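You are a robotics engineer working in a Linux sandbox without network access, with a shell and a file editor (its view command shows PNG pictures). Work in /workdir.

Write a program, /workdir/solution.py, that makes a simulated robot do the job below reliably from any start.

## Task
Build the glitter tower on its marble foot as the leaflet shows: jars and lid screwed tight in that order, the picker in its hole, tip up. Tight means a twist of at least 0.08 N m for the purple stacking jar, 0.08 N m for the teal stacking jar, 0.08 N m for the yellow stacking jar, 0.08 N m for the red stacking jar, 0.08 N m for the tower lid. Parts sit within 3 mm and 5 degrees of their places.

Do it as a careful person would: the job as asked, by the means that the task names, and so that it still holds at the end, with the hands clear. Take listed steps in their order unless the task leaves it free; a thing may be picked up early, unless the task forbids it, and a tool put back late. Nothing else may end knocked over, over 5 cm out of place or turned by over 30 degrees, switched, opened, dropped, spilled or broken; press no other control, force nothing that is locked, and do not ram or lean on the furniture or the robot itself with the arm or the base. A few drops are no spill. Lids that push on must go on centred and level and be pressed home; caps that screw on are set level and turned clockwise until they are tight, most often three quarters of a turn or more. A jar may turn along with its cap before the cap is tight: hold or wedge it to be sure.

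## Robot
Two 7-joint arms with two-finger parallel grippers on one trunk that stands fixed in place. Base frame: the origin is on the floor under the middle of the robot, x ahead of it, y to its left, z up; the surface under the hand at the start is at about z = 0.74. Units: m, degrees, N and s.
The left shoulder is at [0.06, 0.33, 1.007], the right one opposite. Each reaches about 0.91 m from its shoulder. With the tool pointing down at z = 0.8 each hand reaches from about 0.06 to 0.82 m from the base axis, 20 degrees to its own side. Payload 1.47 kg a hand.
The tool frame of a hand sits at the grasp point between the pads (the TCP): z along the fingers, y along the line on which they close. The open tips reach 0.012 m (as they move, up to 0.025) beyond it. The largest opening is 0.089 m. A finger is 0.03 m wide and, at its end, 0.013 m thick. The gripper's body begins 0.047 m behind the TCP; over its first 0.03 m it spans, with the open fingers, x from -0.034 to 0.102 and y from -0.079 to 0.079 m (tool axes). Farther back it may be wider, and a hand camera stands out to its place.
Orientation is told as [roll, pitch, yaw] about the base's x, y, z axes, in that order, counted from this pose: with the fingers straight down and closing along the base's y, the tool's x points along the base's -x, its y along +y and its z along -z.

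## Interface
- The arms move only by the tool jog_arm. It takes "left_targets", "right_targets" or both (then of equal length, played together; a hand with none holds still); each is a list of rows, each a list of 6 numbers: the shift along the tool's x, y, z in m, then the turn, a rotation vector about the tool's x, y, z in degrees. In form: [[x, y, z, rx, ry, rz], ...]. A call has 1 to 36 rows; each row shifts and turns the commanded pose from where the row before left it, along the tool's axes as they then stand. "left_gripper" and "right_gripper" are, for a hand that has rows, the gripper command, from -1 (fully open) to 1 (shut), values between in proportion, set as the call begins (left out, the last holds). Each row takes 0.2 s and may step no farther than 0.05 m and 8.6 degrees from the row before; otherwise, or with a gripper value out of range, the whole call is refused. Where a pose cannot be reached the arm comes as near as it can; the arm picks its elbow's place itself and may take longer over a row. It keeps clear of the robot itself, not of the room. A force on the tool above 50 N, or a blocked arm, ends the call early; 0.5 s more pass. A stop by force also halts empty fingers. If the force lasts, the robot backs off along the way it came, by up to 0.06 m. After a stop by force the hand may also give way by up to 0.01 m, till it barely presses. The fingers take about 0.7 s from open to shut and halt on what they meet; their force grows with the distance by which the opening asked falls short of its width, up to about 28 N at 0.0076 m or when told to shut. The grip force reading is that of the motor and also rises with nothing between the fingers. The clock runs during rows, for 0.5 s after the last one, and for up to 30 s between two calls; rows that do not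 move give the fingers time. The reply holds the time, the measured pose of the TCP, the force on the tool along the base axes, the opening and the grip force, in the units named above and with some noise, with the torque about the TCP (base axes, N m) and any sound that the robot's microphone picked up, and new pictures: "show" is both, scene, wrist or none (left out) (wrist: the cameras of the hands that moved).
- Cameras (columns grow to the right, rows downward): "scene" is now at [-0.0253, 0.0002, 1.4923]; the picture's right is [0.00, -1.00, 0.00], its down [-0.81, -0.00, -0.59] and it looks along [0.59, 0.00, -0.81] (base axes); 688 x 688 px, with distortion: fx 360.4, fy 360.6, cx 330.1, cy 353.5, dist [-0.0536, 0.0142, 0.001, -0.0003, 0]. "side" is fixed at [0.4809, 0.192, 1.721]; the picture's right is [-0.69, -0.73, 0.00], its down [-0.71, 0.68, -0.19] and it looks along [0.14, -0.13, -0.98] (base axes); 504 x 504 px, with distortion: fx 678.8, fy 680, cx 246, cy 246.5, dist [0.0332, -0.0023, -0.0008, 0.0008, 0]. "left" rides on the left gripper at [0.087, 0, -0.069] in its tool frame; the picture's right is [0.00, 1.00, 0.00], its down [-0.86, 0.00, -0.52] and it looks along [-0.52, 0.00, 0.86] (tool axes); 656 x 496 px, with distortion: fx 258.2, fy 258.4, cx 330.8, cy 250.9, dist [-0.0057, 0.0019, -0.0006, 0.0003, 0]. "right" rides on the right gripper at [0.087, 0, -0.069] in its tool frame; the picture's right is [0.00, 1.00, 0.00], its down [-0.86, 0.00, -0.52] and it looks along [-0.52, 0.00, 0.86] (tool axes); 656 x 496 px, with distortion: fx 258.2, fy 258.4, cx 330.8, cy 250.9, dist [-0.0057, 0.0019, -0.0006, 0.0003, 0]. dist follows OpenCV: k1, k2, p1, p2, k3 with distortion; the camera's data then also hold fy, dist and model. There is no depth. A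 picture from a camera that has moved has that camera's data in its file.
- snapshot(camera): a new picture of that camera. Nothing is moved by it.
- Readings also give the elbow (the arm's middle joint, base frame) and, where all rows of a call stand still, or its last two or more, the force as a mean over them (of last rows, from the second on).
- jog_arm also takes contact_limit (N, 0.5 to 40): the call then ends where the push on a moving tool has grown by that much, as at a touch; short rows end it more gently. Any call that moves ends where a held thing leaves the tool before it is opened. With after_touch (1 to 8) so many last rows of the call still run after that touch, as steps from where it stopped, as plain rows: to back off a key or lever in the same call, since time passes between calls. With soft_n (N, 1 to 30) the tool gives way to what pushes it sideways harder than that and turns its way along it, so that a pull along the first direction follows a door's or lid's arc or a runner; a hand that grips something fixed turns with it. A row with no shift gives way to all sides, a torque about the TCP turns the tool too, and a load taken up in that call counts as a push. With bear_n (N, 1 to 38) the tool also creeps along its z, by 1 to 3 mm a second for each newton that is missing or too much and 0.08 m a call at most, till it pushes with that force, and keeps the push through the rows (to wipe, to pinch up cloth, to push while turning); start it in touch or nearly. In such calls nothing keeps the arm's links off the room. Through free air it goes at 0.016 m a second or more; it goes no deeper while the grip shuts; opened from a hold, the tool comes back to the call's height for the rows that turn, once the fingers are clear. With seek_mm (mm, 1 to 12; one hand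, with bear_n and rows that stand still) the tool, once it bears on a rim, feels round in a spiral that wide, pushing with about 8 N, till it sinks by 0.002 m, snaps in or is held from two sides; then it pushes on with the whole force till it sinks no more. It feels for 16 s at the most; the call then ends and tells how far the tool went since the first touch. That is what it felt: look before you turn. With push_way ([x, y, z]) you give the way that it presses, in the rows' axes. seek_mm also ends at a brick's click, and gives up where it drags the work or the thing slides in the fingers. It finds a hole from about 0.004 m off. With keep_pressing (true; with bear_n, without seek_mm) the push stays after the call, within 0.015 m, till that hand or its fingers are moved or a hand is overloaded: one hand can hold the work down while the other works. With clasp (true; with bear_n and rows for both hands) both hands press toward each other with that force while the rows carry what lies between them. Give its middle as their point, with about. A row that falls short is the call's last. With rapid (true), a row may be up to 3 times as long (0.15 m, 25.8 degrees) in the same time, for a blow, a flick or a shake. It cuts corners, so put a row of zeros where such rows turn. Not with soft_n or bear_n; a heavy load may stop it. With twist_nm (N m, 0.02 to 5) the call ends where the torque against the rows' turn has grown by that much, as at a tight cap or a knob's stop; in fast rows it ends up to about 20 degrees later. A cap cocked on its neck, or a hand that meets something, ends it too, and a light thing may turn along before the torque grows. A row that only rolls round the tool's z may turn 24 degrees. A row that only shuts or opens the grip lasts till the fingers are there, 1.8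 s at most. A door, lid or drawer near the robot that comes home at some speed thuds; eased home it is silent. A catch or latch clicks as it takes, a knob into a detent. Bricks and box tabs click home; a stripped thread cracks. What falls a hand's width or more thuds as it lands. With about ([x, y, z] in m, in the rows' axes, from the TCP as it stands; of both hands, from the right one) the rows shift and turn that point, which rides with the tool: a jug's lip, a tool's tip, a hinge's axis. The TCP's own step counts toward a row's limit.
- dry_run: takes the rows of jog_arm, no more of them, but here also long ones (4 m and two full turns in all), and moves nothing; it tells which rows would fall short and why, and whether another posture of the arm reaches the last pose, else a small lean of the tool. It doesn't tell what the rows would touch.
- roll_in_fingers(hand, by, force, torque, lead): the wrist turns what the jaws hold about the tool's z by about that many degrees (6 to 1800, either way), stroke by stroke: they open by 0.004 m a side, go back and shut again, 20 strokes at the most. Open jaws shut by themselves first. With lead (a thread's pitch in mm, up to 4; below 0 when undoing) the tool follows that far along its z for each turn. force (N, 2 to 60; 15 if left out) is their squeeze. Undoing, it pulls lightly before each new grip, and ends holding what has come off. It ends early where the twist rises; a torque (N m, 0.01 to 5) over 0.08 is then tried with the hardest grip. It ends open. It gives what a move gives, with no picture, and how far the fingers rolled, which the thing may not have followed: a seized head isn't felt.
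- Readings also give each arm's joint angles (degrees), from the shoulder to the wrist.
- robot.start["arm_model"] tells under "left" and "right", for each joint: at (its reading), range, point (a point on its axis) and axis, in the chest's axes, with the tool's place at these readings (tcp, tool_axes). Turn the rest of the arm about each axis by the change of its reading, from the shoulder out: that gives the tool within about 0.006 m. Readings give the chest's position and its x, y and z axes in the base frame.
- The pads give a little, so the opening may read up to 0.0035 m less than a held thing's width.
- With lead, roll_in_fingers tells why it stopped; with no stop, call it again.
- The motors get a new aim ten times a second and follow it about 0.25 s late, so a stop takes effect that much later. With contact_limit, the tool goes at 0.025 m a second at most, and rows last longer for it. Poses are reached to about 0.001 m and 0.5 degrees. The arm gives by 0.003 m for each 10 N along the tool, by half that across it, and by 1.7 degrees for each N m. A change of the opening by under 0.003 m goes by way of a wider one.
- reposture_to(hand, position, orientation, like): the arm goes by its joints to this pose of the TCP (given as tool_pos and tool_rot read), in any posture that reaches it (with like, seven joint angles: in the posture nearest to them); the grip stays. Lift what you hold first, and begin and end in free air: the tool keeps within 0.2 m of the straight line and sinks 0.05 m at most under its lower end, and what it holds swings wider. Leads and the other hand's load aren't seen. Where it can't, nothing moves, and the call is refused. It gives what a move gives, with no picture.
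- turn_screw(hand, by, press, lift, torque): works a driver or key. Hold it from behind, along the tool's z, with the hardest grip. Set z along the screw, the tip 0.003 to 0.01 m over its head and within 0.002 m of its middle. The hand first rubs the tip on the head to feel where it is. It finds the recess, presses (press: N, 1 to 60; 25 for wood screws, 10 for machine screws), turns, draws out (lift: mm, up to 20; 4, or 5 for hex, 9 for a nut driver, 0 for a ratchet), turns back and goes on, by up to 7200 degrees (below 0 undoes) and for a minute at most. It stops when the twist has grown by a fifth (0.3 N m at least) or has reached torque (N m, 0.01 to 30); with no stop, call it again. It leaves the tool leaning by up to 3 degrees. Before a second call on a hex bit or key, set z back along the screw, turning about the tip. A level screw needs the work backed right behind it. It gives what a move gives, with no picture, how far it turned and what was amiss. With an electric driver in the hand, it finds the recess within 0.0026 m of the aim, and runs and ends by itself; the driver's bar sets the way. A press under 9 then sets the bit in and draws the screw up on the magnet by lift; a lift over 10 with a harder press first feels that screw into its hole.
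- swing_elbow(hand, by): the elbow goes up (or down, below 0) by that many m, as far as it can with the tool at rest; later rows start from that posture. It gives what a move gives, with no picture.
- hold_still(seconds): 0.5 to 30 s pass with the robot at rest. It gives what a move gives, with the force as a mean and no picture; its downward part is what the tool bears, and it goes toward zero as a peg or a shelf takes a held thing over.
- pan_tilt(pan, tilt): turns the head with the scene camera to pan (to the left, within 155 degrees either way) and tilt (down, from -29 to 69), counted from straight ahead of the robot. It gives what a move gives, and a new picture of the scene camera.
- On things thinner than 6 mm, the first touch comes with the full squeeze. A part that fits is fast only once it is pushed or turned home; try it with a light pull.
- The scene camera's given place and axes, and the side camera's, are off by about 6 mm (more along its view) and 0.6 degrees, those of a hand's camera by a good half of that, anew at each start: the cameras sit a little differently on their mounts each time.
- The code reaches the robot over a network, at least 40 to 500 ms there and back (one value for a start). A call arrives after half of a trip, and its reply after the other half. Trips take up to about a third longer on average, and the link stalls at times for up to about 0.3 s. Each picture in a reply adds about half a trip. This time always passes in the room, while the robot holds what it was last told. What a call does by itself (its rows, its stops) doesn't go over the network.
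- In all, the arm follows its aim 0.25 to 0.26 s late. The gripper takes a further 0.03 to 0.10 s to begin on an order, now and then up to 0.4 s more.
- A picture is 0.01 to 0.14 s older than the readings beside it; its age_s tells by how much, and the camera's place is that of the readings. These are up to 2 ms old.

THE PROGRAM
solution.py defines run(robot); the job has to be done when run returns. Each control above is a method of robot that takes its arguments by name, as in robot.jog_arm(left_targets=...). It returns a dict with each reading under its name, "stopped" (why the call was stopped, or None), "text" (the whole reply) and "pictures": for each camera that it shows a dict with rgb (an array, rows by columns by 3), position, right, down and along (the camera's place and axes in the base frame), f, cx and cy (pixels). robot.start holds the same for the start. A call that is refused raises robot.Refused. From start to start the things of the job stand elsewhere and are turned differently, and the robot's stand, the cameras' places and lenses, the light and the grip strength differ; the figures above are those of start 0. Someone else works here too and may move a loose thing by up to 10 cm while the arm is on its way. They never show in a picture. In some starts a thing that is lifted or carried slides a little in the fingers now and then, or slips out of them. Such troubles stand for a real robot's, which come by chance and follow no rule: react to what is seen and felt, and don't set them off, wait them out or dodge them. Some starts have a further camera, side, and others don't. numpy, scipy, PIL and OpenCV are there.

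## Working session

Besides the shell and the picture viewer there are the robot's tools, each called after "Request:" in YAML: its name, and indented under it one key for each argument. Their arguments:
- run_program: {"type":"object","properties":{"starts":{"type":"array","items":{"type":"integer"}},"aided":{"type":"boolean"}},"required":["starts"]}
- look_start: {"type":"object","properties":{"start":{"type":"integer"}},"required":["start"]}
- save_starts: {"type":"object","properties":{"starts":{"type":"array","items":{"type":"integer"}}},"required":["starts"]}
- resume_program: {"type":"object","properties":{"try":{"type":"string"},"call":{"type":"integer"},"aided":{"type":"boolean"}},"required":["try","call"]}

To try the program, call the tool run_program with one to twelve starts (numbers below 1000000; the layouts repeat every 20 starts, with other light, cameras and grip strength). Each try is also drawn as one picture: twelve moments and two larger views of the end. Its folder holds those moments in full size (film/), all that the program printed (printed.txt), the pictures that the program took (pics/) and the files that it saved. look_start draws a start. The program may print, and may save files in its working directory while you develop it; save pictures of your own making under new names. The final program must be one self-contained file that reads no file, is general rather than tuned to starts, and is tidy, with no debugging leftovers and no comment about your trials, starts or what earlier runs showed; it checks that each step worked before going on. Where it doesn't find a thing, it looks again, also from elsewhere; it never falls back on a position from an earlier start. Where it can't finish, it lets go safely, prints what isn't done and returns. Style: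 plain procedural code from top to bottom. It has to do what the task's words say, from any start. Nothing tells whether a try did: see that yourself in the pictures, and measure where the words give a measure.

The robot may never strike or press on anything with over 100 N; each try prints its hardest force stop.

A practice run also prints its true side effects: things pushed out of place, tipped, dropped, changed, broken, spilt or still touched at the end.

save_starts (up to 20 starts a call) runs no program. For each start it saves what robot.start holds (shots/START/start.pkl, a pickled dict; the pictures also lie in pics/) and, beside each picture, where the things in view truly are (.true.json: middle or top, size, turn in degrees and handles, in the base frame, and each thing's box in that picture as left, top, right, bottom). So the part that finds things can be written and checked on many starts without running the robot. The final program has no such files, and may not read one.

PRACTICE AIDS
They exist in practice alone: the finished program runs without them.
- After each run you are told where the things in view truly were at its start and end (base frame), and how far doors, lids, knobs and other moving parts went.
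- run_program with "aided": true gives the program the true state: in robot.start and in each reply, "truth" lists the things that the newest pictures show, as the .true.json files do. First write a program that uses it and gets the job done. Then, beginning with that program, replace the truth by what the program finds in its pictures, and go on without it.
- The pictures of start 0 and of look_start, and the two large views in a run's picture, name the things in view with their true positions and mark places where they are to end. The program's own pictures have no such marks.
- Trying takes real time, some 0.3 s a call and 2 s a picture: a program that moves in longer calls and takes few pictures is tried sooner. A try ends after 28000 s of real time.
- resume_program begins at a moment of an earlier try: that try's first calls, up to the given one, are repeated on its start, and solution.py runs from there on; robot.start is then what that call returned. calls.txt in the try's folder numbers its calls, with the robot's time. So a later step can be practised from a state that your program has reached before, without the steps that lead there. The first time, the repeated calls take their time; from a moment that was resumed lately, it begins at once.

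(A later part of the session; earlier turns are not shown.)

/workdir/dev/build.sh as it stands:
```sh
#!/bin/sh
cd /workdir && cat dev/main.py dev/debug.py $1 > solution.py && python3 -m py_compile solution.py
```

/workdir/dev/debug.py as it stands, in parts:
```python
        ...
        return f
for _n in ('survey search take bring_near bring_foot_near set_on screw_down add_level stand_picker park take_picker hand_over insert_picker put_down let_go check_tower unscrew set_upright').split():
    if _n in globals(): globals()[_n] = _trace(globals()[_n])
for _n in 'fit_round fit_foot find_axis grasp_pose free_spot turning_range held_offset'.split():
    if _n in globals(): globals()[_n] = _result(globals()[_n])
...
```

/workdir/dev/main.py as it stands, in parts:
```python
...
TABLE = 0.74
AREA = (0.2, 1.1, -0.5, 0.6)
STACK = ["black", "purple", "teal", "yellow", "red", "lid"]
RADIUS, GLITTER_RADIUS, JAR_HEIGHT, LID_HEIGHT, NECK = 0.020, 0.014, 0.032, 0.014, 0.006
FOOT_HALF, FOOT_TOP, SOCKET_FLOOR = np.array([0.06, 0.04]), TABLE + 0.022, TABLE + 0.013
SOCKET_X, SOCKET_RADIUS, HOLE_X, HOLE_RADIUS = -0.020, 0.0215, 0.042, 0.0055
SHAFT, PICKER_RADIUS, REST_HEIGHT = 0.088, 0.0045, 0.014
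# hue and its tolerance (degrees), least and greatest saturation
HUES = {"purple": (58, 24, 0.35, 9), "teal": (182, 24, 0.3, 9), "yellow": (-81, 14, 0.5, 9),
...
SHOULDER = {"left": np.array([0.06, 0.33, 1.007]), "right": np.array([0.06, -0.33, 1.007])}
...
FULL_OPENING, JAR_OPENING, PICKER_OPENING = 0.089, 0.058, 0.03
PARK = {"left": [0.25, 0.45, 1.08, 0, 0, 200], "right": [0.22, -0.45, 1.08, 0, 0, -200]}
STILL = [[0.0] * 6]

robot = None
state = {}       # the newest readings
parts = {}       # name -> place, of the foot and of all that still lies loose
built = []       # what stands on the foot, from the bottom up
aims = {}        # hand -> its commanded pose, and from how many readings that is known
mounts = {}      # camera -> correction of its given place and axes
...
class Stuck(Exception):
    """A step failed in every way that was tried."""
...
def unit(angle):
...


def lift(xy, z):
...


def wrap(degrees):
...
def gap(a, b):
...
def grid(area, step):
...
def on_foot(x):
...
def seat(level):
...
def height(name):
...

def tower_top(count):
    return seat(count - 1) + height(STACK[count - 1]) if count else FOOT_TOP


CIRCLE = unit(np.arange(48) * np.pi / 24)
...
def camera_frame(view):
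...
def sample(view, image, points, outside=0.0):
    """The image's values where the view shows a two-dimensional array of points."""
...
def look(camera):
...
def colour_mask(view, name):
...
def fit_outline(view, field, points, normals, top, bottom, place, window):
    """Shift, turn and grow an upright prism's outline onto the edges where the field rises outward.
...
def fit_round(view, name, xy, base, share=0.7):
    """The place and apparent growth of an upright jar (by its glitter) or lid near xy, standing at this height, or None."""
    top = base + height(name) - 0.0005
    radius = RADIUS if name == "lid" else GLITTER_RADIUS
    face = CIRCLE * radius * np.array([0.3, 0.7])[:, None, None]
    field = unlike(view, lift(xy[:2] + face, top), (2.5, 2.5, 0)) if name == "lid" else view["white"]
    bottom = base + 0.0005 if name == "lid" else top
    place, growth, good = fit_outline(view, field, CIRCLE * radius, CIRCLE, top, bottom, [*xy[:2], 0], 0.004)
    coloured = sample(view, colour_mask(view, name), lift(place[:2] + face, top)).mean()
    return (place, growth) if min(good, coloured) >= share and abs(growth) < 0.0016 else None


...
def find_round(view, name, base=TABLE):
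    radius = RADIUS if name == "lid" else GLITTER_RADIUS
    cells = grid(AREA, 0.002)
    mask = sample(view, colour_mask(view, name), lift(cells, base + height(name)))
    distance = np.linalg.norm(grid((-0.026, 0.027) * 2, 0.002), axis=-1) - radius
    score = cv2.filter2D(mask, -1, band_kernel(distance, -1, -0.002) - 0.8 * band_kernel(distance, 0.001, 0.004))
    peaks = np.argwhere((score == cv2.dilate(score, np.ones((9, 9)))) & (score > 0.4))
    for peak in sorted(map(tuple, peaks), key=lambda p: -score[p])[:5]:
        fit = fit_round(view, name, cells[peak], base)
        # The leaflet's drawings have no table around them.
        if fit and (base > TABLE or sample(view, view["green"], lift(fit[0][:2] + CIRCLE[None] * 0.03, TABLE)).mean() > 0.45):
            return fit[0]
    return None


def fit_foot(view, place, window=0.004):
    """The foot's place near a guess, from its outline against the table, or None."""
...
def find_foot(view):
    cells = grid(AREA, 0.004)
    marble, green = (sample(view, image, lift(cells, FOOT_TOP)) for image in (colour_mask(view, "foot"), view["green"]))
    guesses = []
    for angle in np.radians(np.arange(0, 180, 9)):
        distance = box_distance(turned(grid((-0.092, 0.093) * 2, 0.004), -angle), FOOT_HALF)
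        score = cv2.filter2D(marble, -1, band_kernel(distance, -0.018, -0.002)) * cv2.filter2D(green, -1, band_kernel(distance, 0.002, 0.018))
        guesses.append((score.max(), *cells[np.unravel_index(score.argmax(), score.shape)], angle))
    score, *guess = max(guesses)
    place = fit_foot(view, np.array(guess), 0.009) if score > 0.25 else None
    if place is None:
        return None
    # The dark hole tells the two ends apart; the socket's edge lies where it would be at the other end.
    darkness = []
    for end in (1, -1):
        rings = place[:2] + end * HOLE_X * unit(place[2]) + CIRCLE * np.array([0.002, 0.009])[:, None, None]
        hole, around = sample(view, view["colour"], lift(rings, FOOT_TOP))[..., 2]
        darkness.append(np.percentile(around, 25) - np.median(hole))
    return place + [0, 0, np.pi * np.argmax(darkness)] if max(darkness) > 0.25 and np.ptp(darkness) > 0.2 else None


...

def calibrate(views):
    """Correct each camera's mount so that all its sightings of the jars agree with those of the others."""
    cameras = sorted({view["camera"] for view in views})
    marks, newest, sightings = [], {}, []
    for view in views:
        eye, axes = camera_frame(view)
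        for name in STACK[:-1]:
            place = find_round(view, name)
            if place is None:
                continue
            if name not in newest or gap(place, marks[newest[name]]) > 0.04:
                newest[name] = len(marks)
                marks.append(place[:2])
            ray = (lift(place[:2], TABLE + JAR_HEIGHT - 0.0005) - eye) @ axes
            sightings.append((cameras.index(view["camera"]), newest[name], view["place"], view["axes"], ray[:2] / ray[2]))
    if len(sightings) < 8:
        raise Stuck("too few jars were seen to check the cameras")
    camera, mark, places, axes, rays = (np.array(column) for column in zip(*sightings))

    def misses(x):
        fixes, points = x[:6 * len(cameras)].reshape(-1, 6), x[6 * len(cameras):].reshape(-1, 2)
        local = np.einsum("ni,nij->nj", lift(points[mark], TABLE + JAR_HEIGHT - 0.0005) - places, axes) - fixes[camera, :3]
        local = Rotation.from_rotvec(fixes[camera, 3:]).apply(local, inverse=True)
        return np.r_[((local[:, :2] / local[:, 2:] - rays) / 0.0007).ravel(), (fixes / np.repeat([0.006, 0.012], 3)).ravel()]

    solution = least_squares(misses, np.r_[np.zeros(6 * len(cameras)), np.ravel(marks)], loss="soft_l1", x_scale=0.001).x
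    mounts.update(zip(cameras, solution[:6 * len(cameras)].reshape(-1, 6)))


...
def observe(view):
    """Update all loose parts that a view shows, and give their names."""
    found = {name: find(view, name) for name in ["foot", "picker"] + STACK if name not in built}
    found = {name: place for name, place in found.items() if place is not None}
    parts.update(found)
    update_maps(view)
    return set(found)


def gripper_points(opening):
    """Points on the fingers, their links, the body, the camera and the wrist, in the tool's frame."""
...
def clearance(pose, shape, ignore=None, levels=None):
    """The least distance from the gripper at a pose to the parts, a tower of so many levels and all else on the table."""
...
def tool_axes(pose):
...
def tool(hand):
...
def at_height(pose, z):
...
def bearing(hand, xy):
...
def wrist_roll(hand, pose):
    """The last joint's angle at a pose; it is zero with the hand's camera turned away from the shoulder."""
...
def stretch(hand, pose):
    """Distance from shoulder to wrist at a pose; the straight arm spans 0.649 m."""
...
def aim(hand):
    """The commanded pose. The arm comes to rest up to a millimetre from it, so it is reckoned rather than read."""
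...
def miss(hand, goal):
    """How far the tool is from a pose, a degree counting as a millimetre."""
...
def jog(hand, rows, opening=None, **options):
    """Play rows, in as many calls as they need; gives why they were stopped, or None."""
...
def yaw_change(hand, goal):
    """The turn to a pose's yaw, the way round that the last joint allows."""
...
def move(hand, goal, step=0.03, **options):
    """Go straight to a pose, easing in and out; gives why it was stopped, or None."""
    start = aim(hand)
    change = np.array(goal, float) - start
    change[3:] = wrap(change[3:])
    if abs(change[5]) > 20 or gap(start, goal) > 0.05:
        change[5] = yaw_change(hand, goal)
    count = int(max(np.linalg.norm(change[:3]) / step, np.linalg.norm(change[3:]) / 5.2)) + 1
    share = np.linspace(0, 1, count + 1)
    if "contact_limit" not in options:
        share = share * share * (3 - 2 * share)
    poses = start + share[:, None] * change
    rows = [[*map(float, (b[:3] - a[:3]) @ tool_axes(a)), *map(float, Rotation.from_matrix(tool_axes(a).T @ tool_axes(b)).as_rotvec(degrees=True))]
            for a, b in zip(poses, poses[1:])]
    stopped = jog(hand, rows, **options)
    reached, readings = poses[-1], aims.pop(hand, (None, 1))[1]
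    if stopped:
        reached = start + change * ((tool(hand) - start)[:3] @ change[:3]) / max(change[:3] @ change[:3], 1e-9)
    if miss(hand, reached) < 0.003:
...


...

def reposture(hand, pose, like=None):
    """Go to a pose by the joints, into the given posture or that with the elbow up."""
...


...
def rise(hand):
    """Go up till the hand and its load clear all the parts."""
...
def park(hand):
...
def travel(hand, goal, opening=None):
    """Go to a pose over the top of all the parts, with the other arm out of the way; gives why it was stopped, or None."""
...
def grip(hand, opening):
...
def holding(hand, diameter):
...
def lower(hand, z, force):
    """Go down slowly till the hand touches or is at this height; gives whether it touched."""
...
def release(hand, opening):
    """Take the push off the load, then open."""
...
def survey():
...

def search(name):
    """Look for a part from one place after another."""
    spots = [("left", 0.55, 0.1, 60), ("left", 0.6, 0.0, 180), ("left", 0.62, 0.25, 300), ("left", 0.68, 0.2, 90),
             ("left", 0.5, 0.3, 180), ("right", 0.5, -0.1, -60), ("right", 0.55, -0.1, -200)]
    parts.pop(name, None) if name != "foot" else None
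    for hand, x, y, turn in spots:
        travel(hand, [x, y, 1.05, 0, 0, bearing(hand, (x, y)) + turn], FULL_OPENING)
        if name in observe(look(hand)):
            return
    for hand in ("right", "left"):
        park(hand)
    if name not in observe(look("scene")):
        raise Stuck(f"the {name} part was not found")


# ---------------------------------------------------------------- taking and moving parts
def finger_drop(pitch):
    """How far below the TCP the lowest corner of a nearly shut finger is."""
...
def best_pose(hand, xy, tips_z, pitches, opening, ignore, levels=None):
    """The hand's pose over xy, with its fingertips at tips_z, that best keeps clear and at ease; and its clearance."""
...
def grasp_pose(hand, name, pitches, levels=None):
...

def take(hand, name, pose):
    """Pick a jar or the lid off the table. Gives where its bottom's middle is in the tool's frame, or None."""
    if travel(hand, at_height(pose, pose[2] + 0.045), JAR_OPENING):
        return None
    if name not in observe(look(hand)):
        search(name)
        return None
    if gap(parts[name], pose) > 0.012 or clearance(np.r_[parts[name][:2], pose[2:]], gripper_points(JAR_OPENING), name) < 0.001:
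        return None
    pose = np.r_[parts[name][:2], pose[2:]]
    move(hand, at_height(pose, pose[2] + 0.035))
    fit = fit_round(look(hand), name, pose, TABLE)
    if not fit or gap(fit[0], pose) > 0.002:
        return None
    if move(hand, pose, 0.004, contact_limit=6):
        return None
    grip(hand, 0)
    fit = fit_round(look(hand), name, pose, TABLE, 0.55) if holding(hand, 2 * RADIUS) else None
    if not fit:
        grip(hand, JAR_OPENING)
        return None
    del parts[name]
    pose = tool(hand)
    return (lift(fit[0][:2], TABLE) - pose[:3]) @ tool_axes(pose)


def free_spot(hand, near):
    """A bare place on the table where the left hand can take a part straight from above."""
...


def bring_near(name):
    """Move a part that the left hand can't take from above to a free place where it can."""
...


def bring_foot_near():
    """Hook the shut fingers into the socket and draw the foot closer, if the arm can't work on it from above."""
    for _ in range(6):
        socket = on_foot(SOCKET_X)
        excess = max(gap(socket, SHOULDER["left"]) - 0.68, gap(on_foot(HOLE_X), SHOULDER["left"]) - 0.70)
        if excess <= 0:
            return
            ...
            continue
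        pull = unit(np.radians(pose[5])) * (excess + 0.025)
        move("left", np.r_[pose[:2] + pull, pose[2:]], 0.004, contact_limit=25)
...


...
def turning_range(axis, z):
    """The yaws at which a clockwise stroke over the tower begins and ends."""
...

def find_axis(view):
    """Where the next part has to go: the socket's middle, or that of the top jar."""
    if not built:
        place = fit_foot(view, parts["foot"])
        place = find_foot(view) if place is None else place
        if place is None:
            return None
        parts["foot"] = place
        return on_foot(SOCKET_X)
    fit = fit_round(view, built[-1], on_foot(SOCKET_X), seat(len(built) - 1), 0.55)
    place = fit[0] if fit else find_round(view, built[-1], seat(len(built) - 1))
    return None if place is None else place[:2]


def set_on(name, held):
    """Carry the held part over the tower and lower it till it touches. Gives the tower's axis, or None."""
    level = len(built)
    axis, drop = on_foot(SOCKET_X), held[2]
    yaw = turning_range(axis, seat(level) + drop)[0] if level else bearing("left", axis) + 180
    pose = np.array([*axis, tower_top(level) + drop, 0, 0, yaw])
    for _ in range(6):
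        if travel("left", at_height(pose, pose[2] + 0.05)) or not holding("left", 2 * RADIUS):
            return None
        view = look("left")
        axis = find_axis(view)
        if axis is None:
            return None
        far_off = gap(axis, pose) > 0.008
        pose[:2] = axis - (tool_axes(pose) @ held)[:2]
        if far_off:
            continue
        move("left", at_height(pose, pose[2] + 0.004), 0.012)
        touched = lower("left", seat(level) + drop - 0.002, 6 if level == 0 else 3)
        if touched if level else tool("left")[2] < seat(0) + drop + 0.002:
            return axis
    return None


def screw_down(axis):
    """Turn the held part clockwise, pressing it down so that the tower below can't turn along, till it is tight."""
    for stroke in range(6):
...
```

View /workdir/v/a.png

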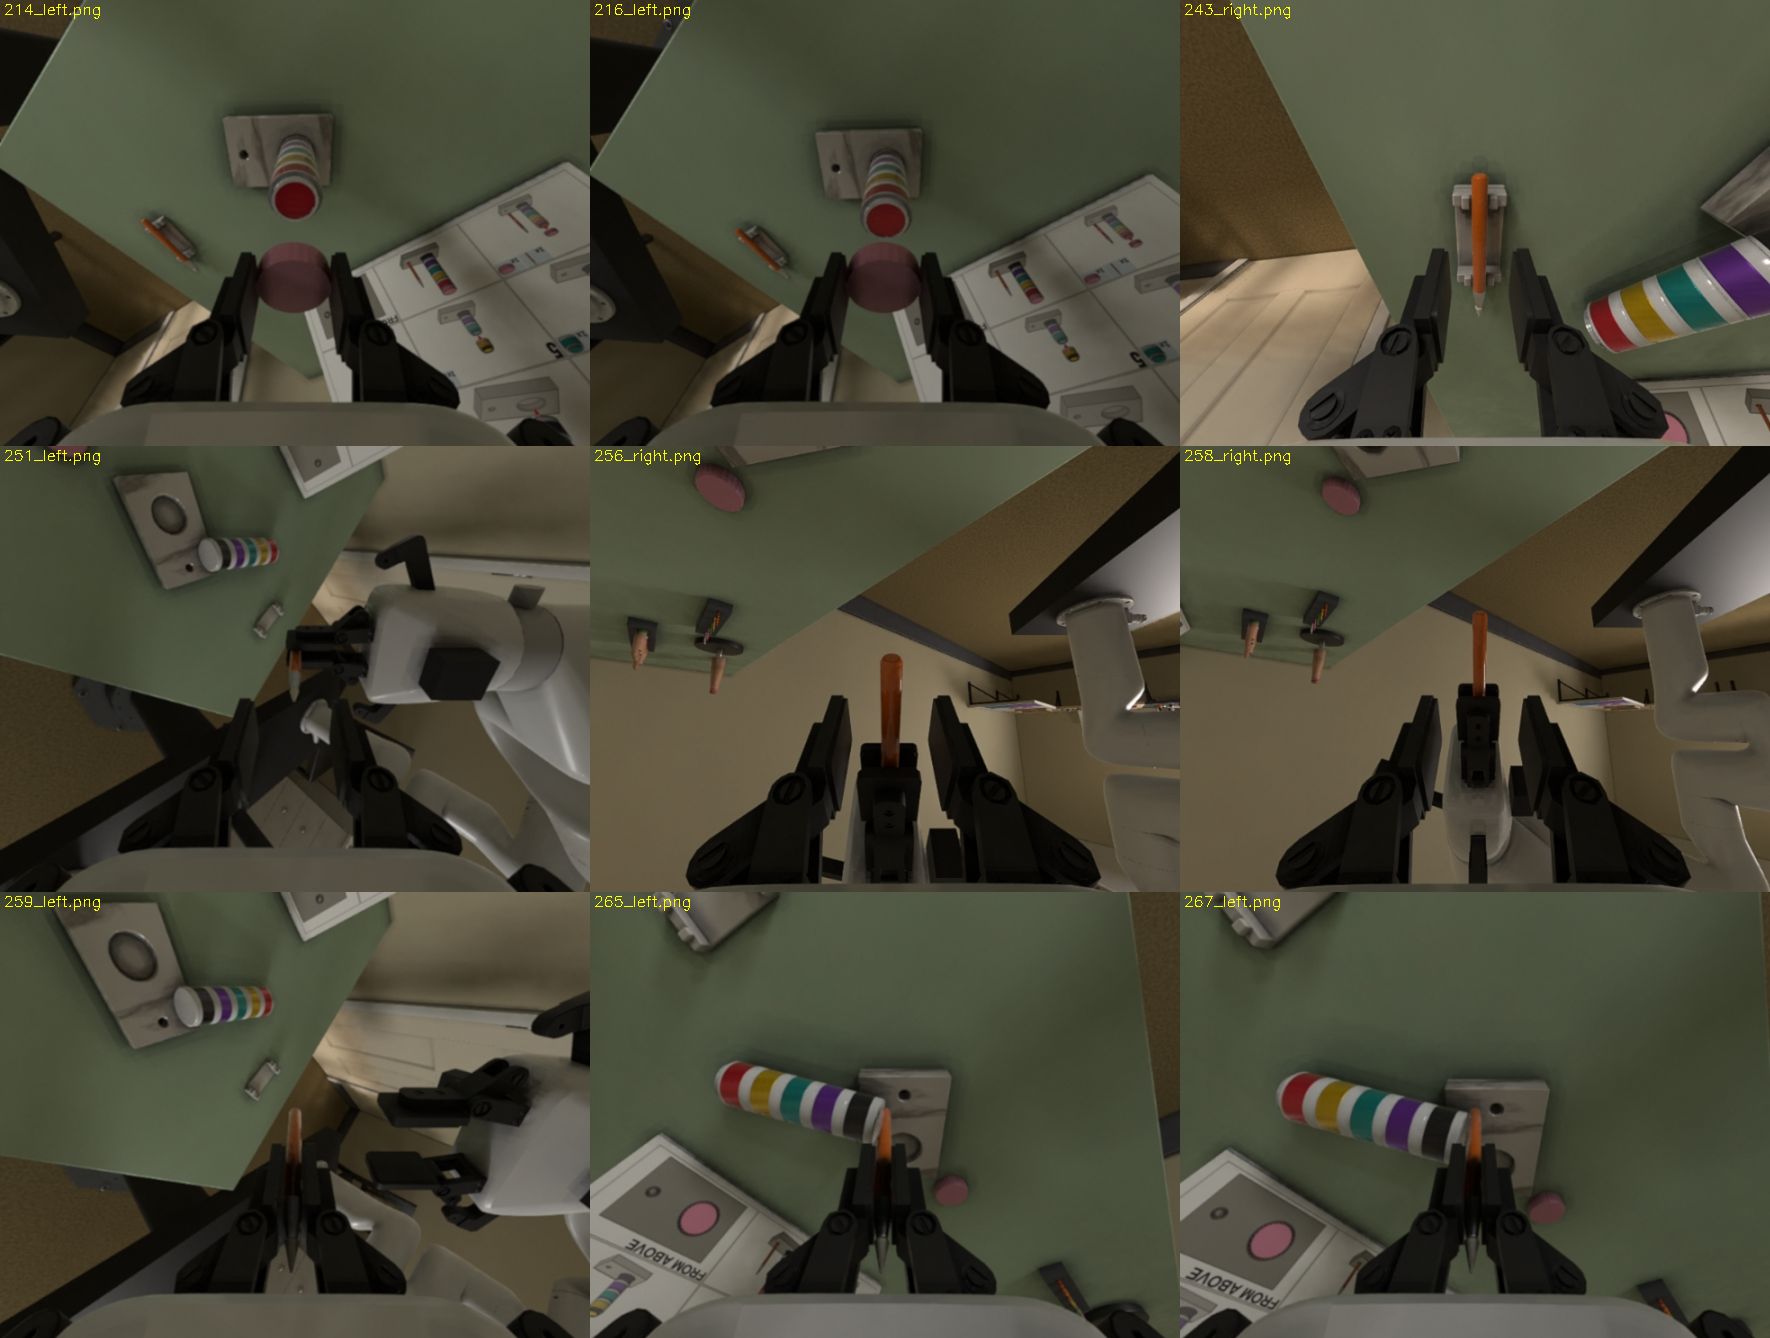

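```bash
cd /workdir/dev; cp main.py main_v1.py; python3 - <<'E'
s=open('main.py').read()
def rep(a,b,c=1):
    global s
    assert s.count(a)>=1,a
    s=s.replace(a,b)
def between(a,b,new):
    global s
    i=s.index(a); j=s.index(b,i) if b else len(s)
    s=s[:i]+new+s[j:]
rep('0.020, 0.014, 0.032, 0.014, 0.006','0.020, 0.014, 0.032, 0.014, 0.0058')
rep('SOCKET_X, SOCKET_RADIUS, HOLE_X, HOLE_RADIUS = -0.020, 0.0215, 0.042, 0.0055','SOCKET_X, HOLE_X, HOLE_RADIUS = -0.020, 0.042, 0.005')
rep('''SHAFT, PICKER_RADIUS, REST_HEIGHT = 0.088, 0.0045, 0.014
''','''SHAFT, PICKER_LENGTH, PICKER_RADIUS, REST_HEIGHT = 0.088, 0.115, 0.0045, 0.014
TIGHT = 0.11  # N m, with a margin over the 0.08 that is asked
''')
rep('''STILL = [[0.0] * 6]
''','''STILL = [[0.0] * 6]
PROBES = np.array([[0, 0], [1, 0], [-1, 0], [0, 1], [0, -1], [2, 0], [-2, 0]])
''')
rep('and from how many readings that is known','and how unsure that is')
rep('''    radius = RADIUS if name == "lid" else GLITTER_RADIUS
    face''','''    radius = face_radius(name)
    face''')
rep('''    radius = RADIUS if name == "lid" else GLITTER_RADIUS
    cells''','''    cells''')
rep("axis=-1) - radius\n","axis=-1) - face_radius(name)\n")
rep('''def tower_top''','''def face_radius(name):
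    return RADIUS - 0.001 if name == "lid" else GLITTER_RADIUS


def tower_top''')
between('''    return place + [0, 0, np.pi * np.argmax(darkness)]''','''def calibrate''','''    if max(darkness) > 0.25 and np.ptp(darkness) > 0.2:
        return place + [0, 0, np.pi * np.argmax(darkness)]
    agreement = np.cos(place[2] - parts["foot"][2]) if "foot" in parts else 0
    return place + [0, 0, np.pi * (agreement < 0)] if abs(agreement) > 0.8 else None


def find_hole(view):
    """The small hole, which lies at a known distance from the tower's axis, or None."""
    axis, light = on_foot(SOCKET_X), np.ascontiguousarray(view["colour"][..., 2])
    guesses = axis + (HOLE_X - SOCKET_X) * unit(parts["foot"][2] + np.radians(np.arange(-60, 61, 1.5)))
    inside, around = (sample(view, light, lift(guesses[:, None] + radius * CIRCLE, FOOT_TOP)) for radius in (0.002, 0.009))
    darkness = np.percentile(around, 25, axis=1) - inside.mean(1)
    place, growth, good = fit_outline(view, np.exp(light), HOLE_RADIUS * CIRCLE, CIRCLE, FOOT_TOP, FOOT_TOP, [*guesses[darkness.argmax()], 0], 0.003)
    fits = darkness.max() > 0.3 and good > 0.6 and abs(growth) < 0.0015 and abs(gap(place, axis) - (HOLE_X - SOCKET_X)) < 0.003
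    return place[:2] if fits else None


def picker_at(view, z):
    """A picker that lies level at this height: its butt's place, the direction to its tip and its shaft's length; or None."""
    cells = grid(AREA, 0.001)
    _, labels, stats, _ = cv2.connectedComponentsWithStats((sample(view, colour_mask(view, "picker"), lift(cells, z)) > 0.5).astype(np.uint8))
    for label in np.flatnonzero((stats[:, cv2.CC_STAT_AREA] > 340) & (stats[:, cv2.CC_STAT_AREA] < 1350)):
        points = cells[labels == label]
        middle = points.mean(0)
        _, spread, (along, across) = np.linalg.svd(points - middle, full_matrices=False)
        reach = (points - middle) @ along
        length = np.ptp(reach) + 0.001
        if not (0.075 < length < 0.1 and spread[0] > 6 * spread[1]):
            continue
        middle = middle + along * (reach.max() + reach.min()) / 2
        ends = middle + np.outer([1, -1], length / 2 + np.linspace(0.005, 0.016, 8))[..., None] * along
        beyond = sample(view, view["green"], lift(ends, z), np.nan).mean(1)
        beside = sample(view, view["green"], lift(middle + CIRCLE[None] * 0.05, z)).mean()
        if abs(beyond[0] - beyond[1]) > 0.35 and beside > 0.5:
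            along = along * np.sign(beyond[1] - beyond[0])
            return np.array([*(middle - along * SHAFT / 2), np.arctan2(along[1], along[0]), z]), length
    return None


def find_picker(view):
    """The picker's place with its height, on its rest or on the table, whichever gives the shaft its true length; or None."""
    fits = [fit for fit in (picker_at(view, TABLE + PICKER_RADIUS + rest) for rest in (REST_HEIGHT, 0)) if fit]
    return min(fits, key=lambda fit: abs(fit[1] - SHAFT))[0] if fits else None


def find(view, name):
    return find_foot(view) if name == "foot" else find_picker(view) if name == "picker" else find_round(view, name)


''')
rep('''    found = {name: find(view, name) for name in ["foot", "picker"] + STACK if name not in built}''',
'''    found = {name: find(view, name) for name in ["picker"] + STACK[len(built):] + ([] if built else ["foot"])}''')
between('''    reached, readings = poses[-1]''','def reposture','''    reached, doubt = poses[-1], aims.pop(hand, (None, np.ones(6)))[1]
    if stopped:
        reached = start + change * ((tool(hand) - start)[:3] @ change[:3]) / max(change[:3] @ change[:3], 1e-9)
    if miss(hand, reached) < 0.003:
        # Each reading in free air improves the reckoning; doubt counts in a reading's own variance.
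        error = tool(hand) - reached
        error[3:] = wrap(error[3:])
        doubt = doubt + 0.01 + np.repeat([doubt[3] * change[:3] @ change[:3] / 0.13 ** 2, 0], 3) if False else doubt + 0.01 + np.repeat([doubt[3] * np.sum(change[:3] ** 2) / 0.13 ** 2, 0], 3)
        gain = doubt / (doubt + 1) * (not stopped and np.linalg.norm(state[hand + "_contact_force"]) < 2)
        aims[hand] = (reached + gain * error, doubt * (1 - gain))
    return stopped


def roll(hand, degrees):
    """Turn the tool about its own axis; clockwise, seen from behind, is above zero."""
    count, (pose, doubt) = int(abs(degrees) / 20) + 1, aims.pop(hand, (tool(hand), np.ones(6)))
    if not jog(hand, [[0, 0, 0, 0, 0, float(degrees) / count]] * count):
        axes = tool_axes(pose) @ Rotation.from_euler("z", degrees, degrees=True).as_matrix()
        aims[hand] = (np.r_[pose[:3], Rotation.from_matrix(axes * [-1, 1, -1]).as_euler("xyz", degrees=True)], doubt)


''')
rep("doubt + 0.01 + np.repeat([doubt[3] * change[:3] @ change[:3] / 0.13 ** 2, 0], 3) if False else ","")
between('def search(name)','# ---------------------------------------------------------------- taking','''def search(name):
    """Look for a part from one place after another."""
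    spots = [("left", 0.55, 0.1, 60), ("left", 0.6, 0.0, 180), ("left", 0.62, 0.25, 300), ("left", 0.68, 0.2, 90),
             ("left", 0.5, 0.3, 180), ("right", 0.5, -0.1, -60), ("right", 0.55, -0.1, -200)]
    for hand, x, y, turn in spots:
        travel(hand, [x, y, 1.0, 0, 0, bearing(hand, (x, y)) + turn], FULL_OPENING)
        if name in observe(look(hand)):
            return
    for hand in ("right", "left"):
        park(hand)
    if name not in observe(look("scene")):
        raise Stuck(f"the {name} part was not found")


''')
between('def take(hand','def free_spot','''def take(hand, name, pose):
    """Pick a jar or the lid off the table. Gives where its bottom's middle is in the tool's frame, or None."""
    if travel(hand, at_height(pose, pose[2] + 0.045), JAR_OPENING):
        return None
    if name not in observe(look(hand)):
        search(name)
        return None
    if gap(parts[name], pose) > 0.012 or clearance(np.r_[parts[name][:2], pose[2:]], gripper_points(JAR_OPENING), name) < 0.001:
        return None
    pose = np.r_[parts[name][:2], pose[2:]]
    move(hand, at_height(pose, pose[2] + 0.035))
    fit = fit_round(look(hand), name, pose, TABLE)
    if not fit or gap(fit[0], pose) > 0.002 or move(hand, np.r_[fit[0][:2], pose[2:]], 0.004, contact_limit=6):
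        return None
    grip(hand, 0)
    gripped = fit_round(look(hand), name, pose, TABLE, 0.55) if holding(hand, 2 * RADIUS) else None
    if not gripped:
        grip(hand, JAR_OPENING)
        return None
    del parts[name]
    pose = tool(hand)
    return (lift(gripped[0][:2], TABLE) - pose[:3]) @ tool_axes(pose) * [1, 0, 1]


''')
between('def bring_near','def bring_foot_near','''def put_down(hand, name, held):
    """Stand the held part on a free place of the table."""
    if holding(hand, 2 * RADIUS):
        pitch, spot = round(aim(hand)[4]), free_spot(hand, tool(hand))
        depth = -(tool_axes(aim(hand)) @ held)[2]
        goal, _ = best_pose(hand, spot, TABLE + depth - finger_drop(pitch), [pitch], JAR_OPENING, name)
        if not travel(hand, at_height(goal, goal[2] + 0.015)) and lower(hand, goal[2] - 0.004, 3):
            parts[name] = np.r_[spot, 0]
    grip(hand, JAR_OPENING)
    rise(hand)


def bring_near(name):
    """Move a part that the left hand can't take from above to a free place where it can."""
    for hand in ("left", "right"):
        pose, room = grasp_pose(hand, name, range(0, 46, 5))
        if room > 0.003:
            held = take(hand, name, pose)
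            if held is not None:
                put_down(hand, name, held)
            return
    raise Stuck(f"the {name} part can't be reached")


def foot_excess():
    """By how much the foot is too far off for the left arm to work on it from above."""
    return max(gap(on_foot(SOCKET_X), SHOULDER["left"]) - 0.68, gap(on_foot(HOLE_X), SHOULDER["left"]) - 0.70)


''')
rep('''        socket = on_foot(SOCKET_X)
        excess = max(gap(socket, SHOULDER["left"]) - 0.68, gap(on_foot(HOLE_X), SHOULDER["left"]) - 0.70)
''','''        socket, excess = on_foot(SOCKET_X), foot_excess()
''')
rep('(excess + 0.025)','(excess + 0.032)')
between('def find_axis',None,'''def find_axis(view):
    """Correct the foot's place by the socket or the top of the tower; gives whether that was seen."""
    if not built:
        place = find_foot(view)
        if place is not None:
            parts["foot"] = place
        return place is not None
    base = seat(len(built) - 1)
    fit = fit_round(view, built[-1], on_foot(SOCKET_X), base, 0.55)
    place = fit[0] if fit else find_round(view, built[-1], base)
    if place is not None:
        parts["foot"][:2] += place[:2] - on_foot(SOCKET_X)
    return place is not None


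def offset_in_hand(view, name, held):
    """Where the held part's bottom is now, as it may have slid down in the fingers; None if it doesn't hang straight."""
    pose = tool("left")
    axes = tool_axes(pose)
    for slide in np.arange(0, 0.013, 0.003):
        bottom = pose[:3] + axes @ (held + [0, 0, slide])
        fit = fit_round(view, name, bottom, bottom[2], 0.55)
        if not fit:
            continue
        seen = (lift(fit[0][:2], bottom[2]) - pose[:3]) @ axes
        if slide == 0 and abs(seen[0] - held[0]) < 0.002:
            return seen
        ray = seen - [0, 0, height(name)] - (camera_frame(view)[0] - pose[:3]) @ axes
        return seen + ray * (held[0] - seen[0]) / ray[0]
    return None


def feel_in(pose, diameter, step, deep, deepest, force):
    """Lower the load from a pose, then from a little to each side, till the tool touches below the height deep."""
    for probe in PROBES:
        above = pose + np.r_[tool_axes(pose)[:, :2] @ probe * step, 0, 0, 0]
        if miss("left", above) > 0.001:
            move("left", above, 0.012)
        touched = lower("left", deepest, force)
        if not holding("left", diameter):
            return False
        if touched and tool("left")[2] < deep:
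            return True
        move("left", at_height(above, pose[2]), 0.012)
        if not touched:
            return False
    return False


def set_on(name, held):
    """Carry the held part over and lower it into the socket or onto the top jar's neck.

    Gives how far its bottom is below the TCP, or None if it did not go in.
    """
    level = len(built)
    for _ in range(5):
        axis = on_foot(SOCKET_X)
        if not built and foot_excess() > 0:
            return None
        yaw = turning_range(axis, seat(level) + held[2])[0] if built else bearing("left", axis) + 180
        if travel("left", [*axis, tower_top(level) + held[2] + 0.05, 0, 0, yaw]) or not holding("left", 2 * RADIUS):
            return None
        view = look("left")
        offset = offset_in_hand(view, name, held)
        if offset is None or not find_axis(view):
            return None
        if gap(on_foot(SOCKET_X), axis) > 0.008:
            continue
        drop, rim = offset[2], tower_top(level) + offset[2]
        pose = np.array([*on_foot(SOCKET_X), rim + 0.005, 0, 0, yaw])
        pose[:2] -= (tool_axes(pose) @ offset)[:2]
        move("left", pose, 0.012)
        if built:
            return drop if feel_in(pose, 2 * RADIUS, 0.0015, rim - 0.0006, rim - 0.008, 3) else None
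        place = fit_foot(look("left"), parts["foot"])
        if place is not None and gap(place, parts["foot"]) < 0.003:
            return drop if feel_in(pose, 2 * RADIUS, 0.002, seat(0) + drop + 0.003, seat(0) + drop - 0.005, 6) else None
    return None


def twist(degrees, step, push):
    """Turn the held part while pressing it down, which keeps the tower from turning along. Gives whether it came tight."""
    count = int(abs(degrees) / step) + 1
    stopped = jog("left", STILL * 2 + [[0, 0, 0, 0, 0, float(degrees) / count]] * count, bear_n=push, twist_nm=TIGHT)
    return "torque" in (stopped or "")


def screw_down(name, drop):
    """Turn the part on the neck clockwise till it is tight. Gives False, with the part free again, if the thread didn't take."""
    axis, start = on_foot(SOCKET_X), tool("left")
    first, last = turning_range(axis, start[2])
    tight = twist(first - last, 15, 6)
    if not holding("left", 2 * RADIUS):
        return False
    if start[2] - tool("left")[2] < 0.0012:
        twist(-yaw_change("left", start) - 15, 15, 3)
        return False
    for _ in range(6):
        if tight and tool("left")[2] - drop < seat(len(built)) + 0.002 and twist(25, 2.5, 20):
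            return True
        release("left", JAR_OPENING)
        roll("left", -yaw_change("left", [*axis, 0, 0, 0, first]))
        move("left", [*axis, aim("left")[2], 0, 0, first])
        grip("left", 0)
        if not holding("left", 2 * RADIUS):
            break
        tight = twist(first - last, 15, 20)
    grip("left", JAR_OPENING)
    raise Stuck(f"the {name} part did not get tight")


def check_top():
    """Make sure that the last part stands where it belongs."""
    for turn in (None, 120, 240, 60):
        axis = on_foot(SOCKET_X)
        yaw = aim("left")[5] if turn is None else bearing("left", axis) + turn
        travel("left", [*axis, tower_top(len(built)) + 0.07, 0, 0, yaw])
        if find_axis(look("left")):
            return
    raise Stuck(f"the {built[-1]} part is not on the tower")


def make_takeable(name, level):
    """See that the left hand will be able to take a part from above when the tower has so many levels."""
    for _ in range(8):
        if name not in parts:
            search(name)
        pose, room = grasp_pose("left", name, [0], level)
        if room > 0.003:
            return pose
        bring_near(name)
    raise Stuck(f"the {name} part could not be brought within reach")


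def add_level(name):
    for _ in range(12):
        if not built:
            bring_foot_near()
        held = take("left", name, make_takeable(name, len(built)))
        if held is None:
            continue
        drop = set_on(name, held)
        if drop is not None and (not built or screw_down(name, drop)):
            release("left", JAR_OPENING)
            built.append(name)
            check_top()
            return
        put_down("left", name, held)
        if not built:
            search("foot")
    raise Stuck(f"the {name} part could not be set on")


# ---------------------------------------------------------------- the picker
def take_picker():
    """Pick the picker up with the right hand, across its shaft and with the camera toward its butt. Gives whether it holds it."""
    if "picker" not in parts:
        search("picker")
    place = parts["picker"]
    pose = np.array([*(place[:2] + 0.04 * unit(place[2])), max(place[3] + 0.017, TABLE + 0.0255), 0, 0, np.degrees(place[2])])
    if stretch("right", at_height(pose, pose[2] + 0.04)) > 0.641 or clearance(pose, gripper_points(PICKER_OPENING), "picker") < 0.002:
        raise Stuck("the picker can't be reached")
    travel("right", at_height(pose, pose[2] + 0.04), PICKER_OPENING)
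    if "picker" not in observe(look("right")):
        del parts["picker"]
        return False
    if np.abs((parts["picker"] - place)[[0, 1, 3]]).max() > 0.0015 or move("right", pose, 0.004, contact_limit=5):
        return False
    grip("right", 0)
    if not holding("right", 2 * PICKER_RADIUS):
        grip("right", PICKER_OPENING)
        return False
    del parts["picker"]
    return True


def hand_over(reach):
    """Pass the picker, which lies so far ahead of the right TCP, to the left hand, butt forward along the fingers.

    Gives whether the left hand holds it.
    """
    offer = np.array([0.5, -0.02, 1.0, 0, -45, 90])
    if rise("right") or move("right", np.r_[offer[:3], aim("right")[3:]]):
        return False
    reposture("right", offer, [34, 5, -12, 125, 55, 51, 76])
    if not holding("right", 2 * PICKER_RADIUS):
        return False
    pose = tool("right")
    tipward, ahead = -tool_axes(pose)[:, 0], tool_axes(pose)[:, 2]
    meet = np.array([*(pose[:3] + reach * ahead + 0.046 * tipward), 45, 0, 180])
    grip("left", 0.04)
    reposture("left", meet + np.r_[0.07 * tipward, 0, 0, 0], [40, 5, -10, 120, 55, 48, -5])
    move("left", meet, 0.004, contact_limit=5)
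    grip("left", 0)
    grip("right", 0.04)
    move("right", aim("right") - np.r_[0.06 * ahead, 0, 0, 0])
    park("right")
    return holding("left", 2 * PICKER_RADIUS)


def insert_picker():
    """Lower the picker into its hole, with the hand's thin side toward the tower. Gives whether it went in."""
    drop = 0.086
    pose = np.array([*on_foot(HOLE_X), FOOT_TOP + drop + 0.006, 0, 0, np.degrees(parts["foot"][2]) + 180])
    pose[5] += np.clip(wrist_roll("left", pose), -150, 150) - wrist_roll("left", pose)
    if (move("left", [*aim("left")[:2], 1.03, 0, 0, 180]) or travel("left", at_height(pose, 1.03))
            or move("left", at_height(pose, pose[2] + 0.025))):
        return False
    hole = find_hole(look("left"))
    if hole is not None:
        pose[:2] = hole
    move("left", pose, 0.012)
    if not feel_in(pose, 2 * PICKER_RADIUS, 0.002, FOOT_TOP + drop - 0.006, FOOT_TOP + drop - 0.03, 4):
        return False
    release("left", PICKER_OPENING)
    move("left", at_height(aim("left"), 0.93))
    look("left")
    return True


def stand_picker():
    for _ in range(10):
        lying = parts["picker"][3] if "picker" in parts else TABLE
        if not take_picker():
            continue
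        if hand_over(tool("right")[2] - lying) and insert_picker():
            return
        if holding("left", 2 * PICKER_RADIUS):
            break
    raise Stuck("the picker is not in its hole")


# ---------------------------------------------------------------- the job
def build():
    if not built:
        bring_foot_near()
    for level, name in list(enumerate(STACK))[len(built):]:
        make_takeable(name, level)
    for name in STACK[len(built):]:
        add_level(name)
    stand_picker()
    park("left")


def run(given_robot):
    global robot
    robot = given_robot
    for store in (state, parts, built, aims, mounts, table_rgb, maps):
        store.clear()
    state.update(robot.start)
    try:
        survey()
        build()
    except Stuck as reason:
        print("Not done:", reason)
''')
open('main.py','w').write(s)
d=open('debug.py').read()
d=d.replace("turning_range held_offset'","offset_in_hand find_hole'").replace("'fit_round fit_foot find_axis grasp_pose free_spot ","'fit_round fit_foot find_axis grasp_pose free_spot picker_at ").replace("put_down let_go","put_down feel_in let_go")
open('debug.py','w').write(d)
E
sh build.sh; python3 -m pyflakes main.py 2>&1 | head
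```

```text
python3.13: No module named pyflakes
```

Request:
run_program:
  starts: [1,2,3,6]
  aided: true

```text
start 1: the program ran to its end; ended at 299 s after 199 calls; force stops 0; side effects: none; picture: runs/019_start1/film.png
truly, at the start (base frame, m): marble foot middle [0.651, 0.267, 0.751], turned -94.0 degrees; black stacking jar middle [0.628, 0.108, 0.756], turned -130.0 degrees; gem picker middle [0.574, -0.018, 0.758], turned -135.0 degrees; purple stacking jar middle [0.804, 0.311, 0.756], turned 145.0 degrees; teal stacking jar middle [0.66, 0.029, 0.756], turned -38.0 degrees; yellow stacking jar middle [0.832, 0.212, 0.756], turned 3.0 degrees; red stacking jar middle [0.442, 0.024, 0.756], turned 85.0 degrees; tower lid middle [0.514, 0.181, 0.747], turned -93.0 degrees; picker rest middle [0.567, -0.011, 0.749], turned -135.0 degrees; glitter tower leaflet middle [0.814, -0.101, 0.873], turned -118.0 degrees
truly, at the end (base frame, m): marble foot middle [0.651, 0.267, 0.751], turned -94.0 degrees; black stacking jar middle [0.564, 0.125, 0.756], turned -125.0 degrees; gem picker middle [0.574, -0.018, 0.758], turned -135.0 degrees; purple stacking jar middle [0.745, 0.395, 0.756], turned 155.0 degrees; teal stacking jar middle [0.66, 0.029, 0.756], turned -38.0 degrees; yellow stacking jar middle [0.711, 0.134, 0.756], turned -5.0 degrees; red stacking jar middle [0.442, 0.024, 0.756], turned 85.0 degrees; tower lid middle [0.514, 0.181, 0.747], turned -93.0 degrees; picker rest middle [0.567, -0.011, 0.749], turned -135.0 degrees; glitter tower leaflet middle [0.814, -0.101, 0.873], turned -118.0 degrees; tiger nail tip middle [0.875, 0.411, 0.771], turned -135.0 degrees
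Not done: the black part could not be set on
cpu 453 59 built 0

start 2: the program ran to its end; ended at 442 s after 242 calls; force stops 0; side effects: none; picture: runs/019_start2/film.png
truly, at the start (base frame, m): marble foot middle [0.583, -0.011, 0.751], turned -171.0 degrees; black stacking jar middle [0.405, 0.012, 0.756], turned -11.0 degrees; gem picker middle [0.436, -0.172, 0.758], turned -143.0 degrees; purple stacking jar middle [0.645, 0.106, 0.756], turned -44.0 degrees; teal stacking jar middle [0.565, -0.168, 0.756], turned 34.0 degrees; yellow stacking jar middle [0.518, 0.146, 0.756], turned 74.0 degrees; red stacking jar middle [0.651, -0.138, 0.756], turned -95.0 degrees; tower lid middle [0.708, 0.147, 0.747], turned -173.0 degrees; picker rest middle [0.43, -0.164, 0.749], turned -143.0 degrees
truly, at the end (base frame, m): marble foot middle [0.584, -0.011, 0.751], turned -172.0 degrees; black stacking jar middle [0.604, -0.009, 0.769], turned 13.0 degrees; gem picker middle [0.543, -0.018, 0.802], turned -171.0 degrees; purple stacking jar middle [0.604, -0.009, 0.795], turned -141.0 degrees; teal stacking jar middle [0.604, -0.009, 0.821], turned 6.0 degrees; yellow stacking jar middle [0.604, -0.009, 0.848], turned 18.0 degrees; red stacking jar middle [0.604, -0.009, 0.874], turned -159.0 degrees; tower lid middle [0.604, -0.009, 0.891], turned 136.0 degrees
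cpu 678 36 built 6

start 3: the program ran to its end; ended at 208 s after 133 calls; force stops 0; side effects: none; picture: runs/019_start3/film.png
truly, at the start (base frame, m): marble foot middle [0.56, 0.03, 0.751], turned 128.0 degrees; black stacking jar middle [0.757, 0.074, 0.756], turned -124.0 degrees; gem picker middle [0.489, -0.119, 0.758], turned -126.0 degrees; purple stacking jar middle [0.743, 0.334, 0.756], turned -78.0 degrees; teal stacking jar middle [0.465, 0.156, 0.756], turned -28.0 degrees; yellow stacking jar middle [0.648, -0.04, 0.756], turned 118.0 degrees; red stacking jar middle [0.39, -0.075, 0.756], turned -58.0 degrees; tower lid middle [0.7, 0.124, 0.747], turned 104.0 degrees; picker rest middle [0.481, -0.113, 0.749], turned -126.0 degrees
truly, at the end (base frame, m): marble foot middle [0.56, 0.03, 0.751], turned 128.0 degrees; black stacking jar middle [0.731, 0.216, 0.756], turned -115.0 degrees; gem picker middle [0.489, -0.119, 0.758], turned -126.0 degrees; purple stacking jar middle [0.743, 0.334, 0.756], turned -78.0 degrees; teal stacking jar middle [0.465, 0.156, 0.756], turned -28.0 degrees; yellow stacking jar middle [0.648, -0.04, 0.756], turned 118.0 degrees; red stacking jar middle [0.39, -0.075, 0.756], turned -58.0 degrees; tower lid middle [0.7, 0.124, 0.747], turned 104.0 degrees; snake nail tip middle [0.889, 0.426, 0.771], turned -135.0 degrees; tip holder middle [0.89, 0.426, 0.75], turned -135.0 degrees; cheetah nail tip middle [0.914, 0.451, 0.771], turned -135.0 degrees; zebra nail tip middle [0.939, 0.476, 0.771], turned -135.0 degrees; glitter tower leaflet middle [0.819, -0.154, 0.873], turned -144.0 degrees; picker rest middle [0.481, -0.113, 0.749], turned -126.0 degrees
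Not done: the black part could not be set on
cpu 306 46 built 0

start 6: the program ran to its end; ended at 358 s after 202 calls; force stops 0; side effects: none; picture: runs/019_start6/film.png
truly, at the start (base frame, m): marble foot middle [0.632, 0.073, 0.751], turned 110.0 degrees; black stacking jar middle [0.671, -0.054, 0.756], turned -149.0 degrees; gem picker middle [0.548, -0.123, 0.758], turned -116.0 degrees; purple stacking jar middle [0.512, 0.012, 0.756], turned 101.0 degrees; teal stacking jar middle [0.442, 0.05, 0.756], turned 154.0 degrees; yellow stacking jar middle [0.818, 0.195, 0.756], turned -79.0 degrees; red stacking jar middle [0.727, 0.17, 0.756], turned -124.0 degrees; tower lid middle [0.795, 0.119, 0.747], turned -57.0 degrees; picker rest middle [0.539, -0.119, 0.749], turned -116.0 degrees; glitter tower leaflet middle [0.813, -0.138, 0.873], turned -135.0 degrees
truly, at the end (base frame, m): marble foot middle [0.632, 0.073, 0.751], turned 110.0 degrees; black stacking jar middle [0.56, 0.181, 0.756], turned 170.0 degrees; gem picker middle [0.548, -0.123, 0.758], turned -116.0 degrees; purple stacking jar middle [0.512, 0.012, 0.756], turned 101.0 degrees; teal stacking jar middle [0.442, 0.05, 0.756], turned 154.0 degrees; yellow stacking jar middle [0.736, 0.265, 0.756], turned -65.0 degrees; red stacking jar middle [0.727, 0.17, 0.756], turned -124.0 degrees; tower lid middle [0.652, 0.22, 0.747], turned -51.0 degrees; picker rest middle [0.539, -0.119, 0.749], turned -116.0 degrees; tiger nail tip middle [0.875, 0.341, 0.771], turned -135.0 degrees; leopard nail tip middle [0.9, 0.366, 0.771], turned -135.0 degrees; glitter tower leaflet middle [0.813, -0.138, 0.873], turned -135.0 degrees; snake nail tip middle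 [0.925, 0.39, 0.771], turned -135.0 degrees; tip holder middle [0.925, 0.39, 0.75], turned -135.0 degrees
Not done: the black part could not be set on
cpu 487 55 built 0
```

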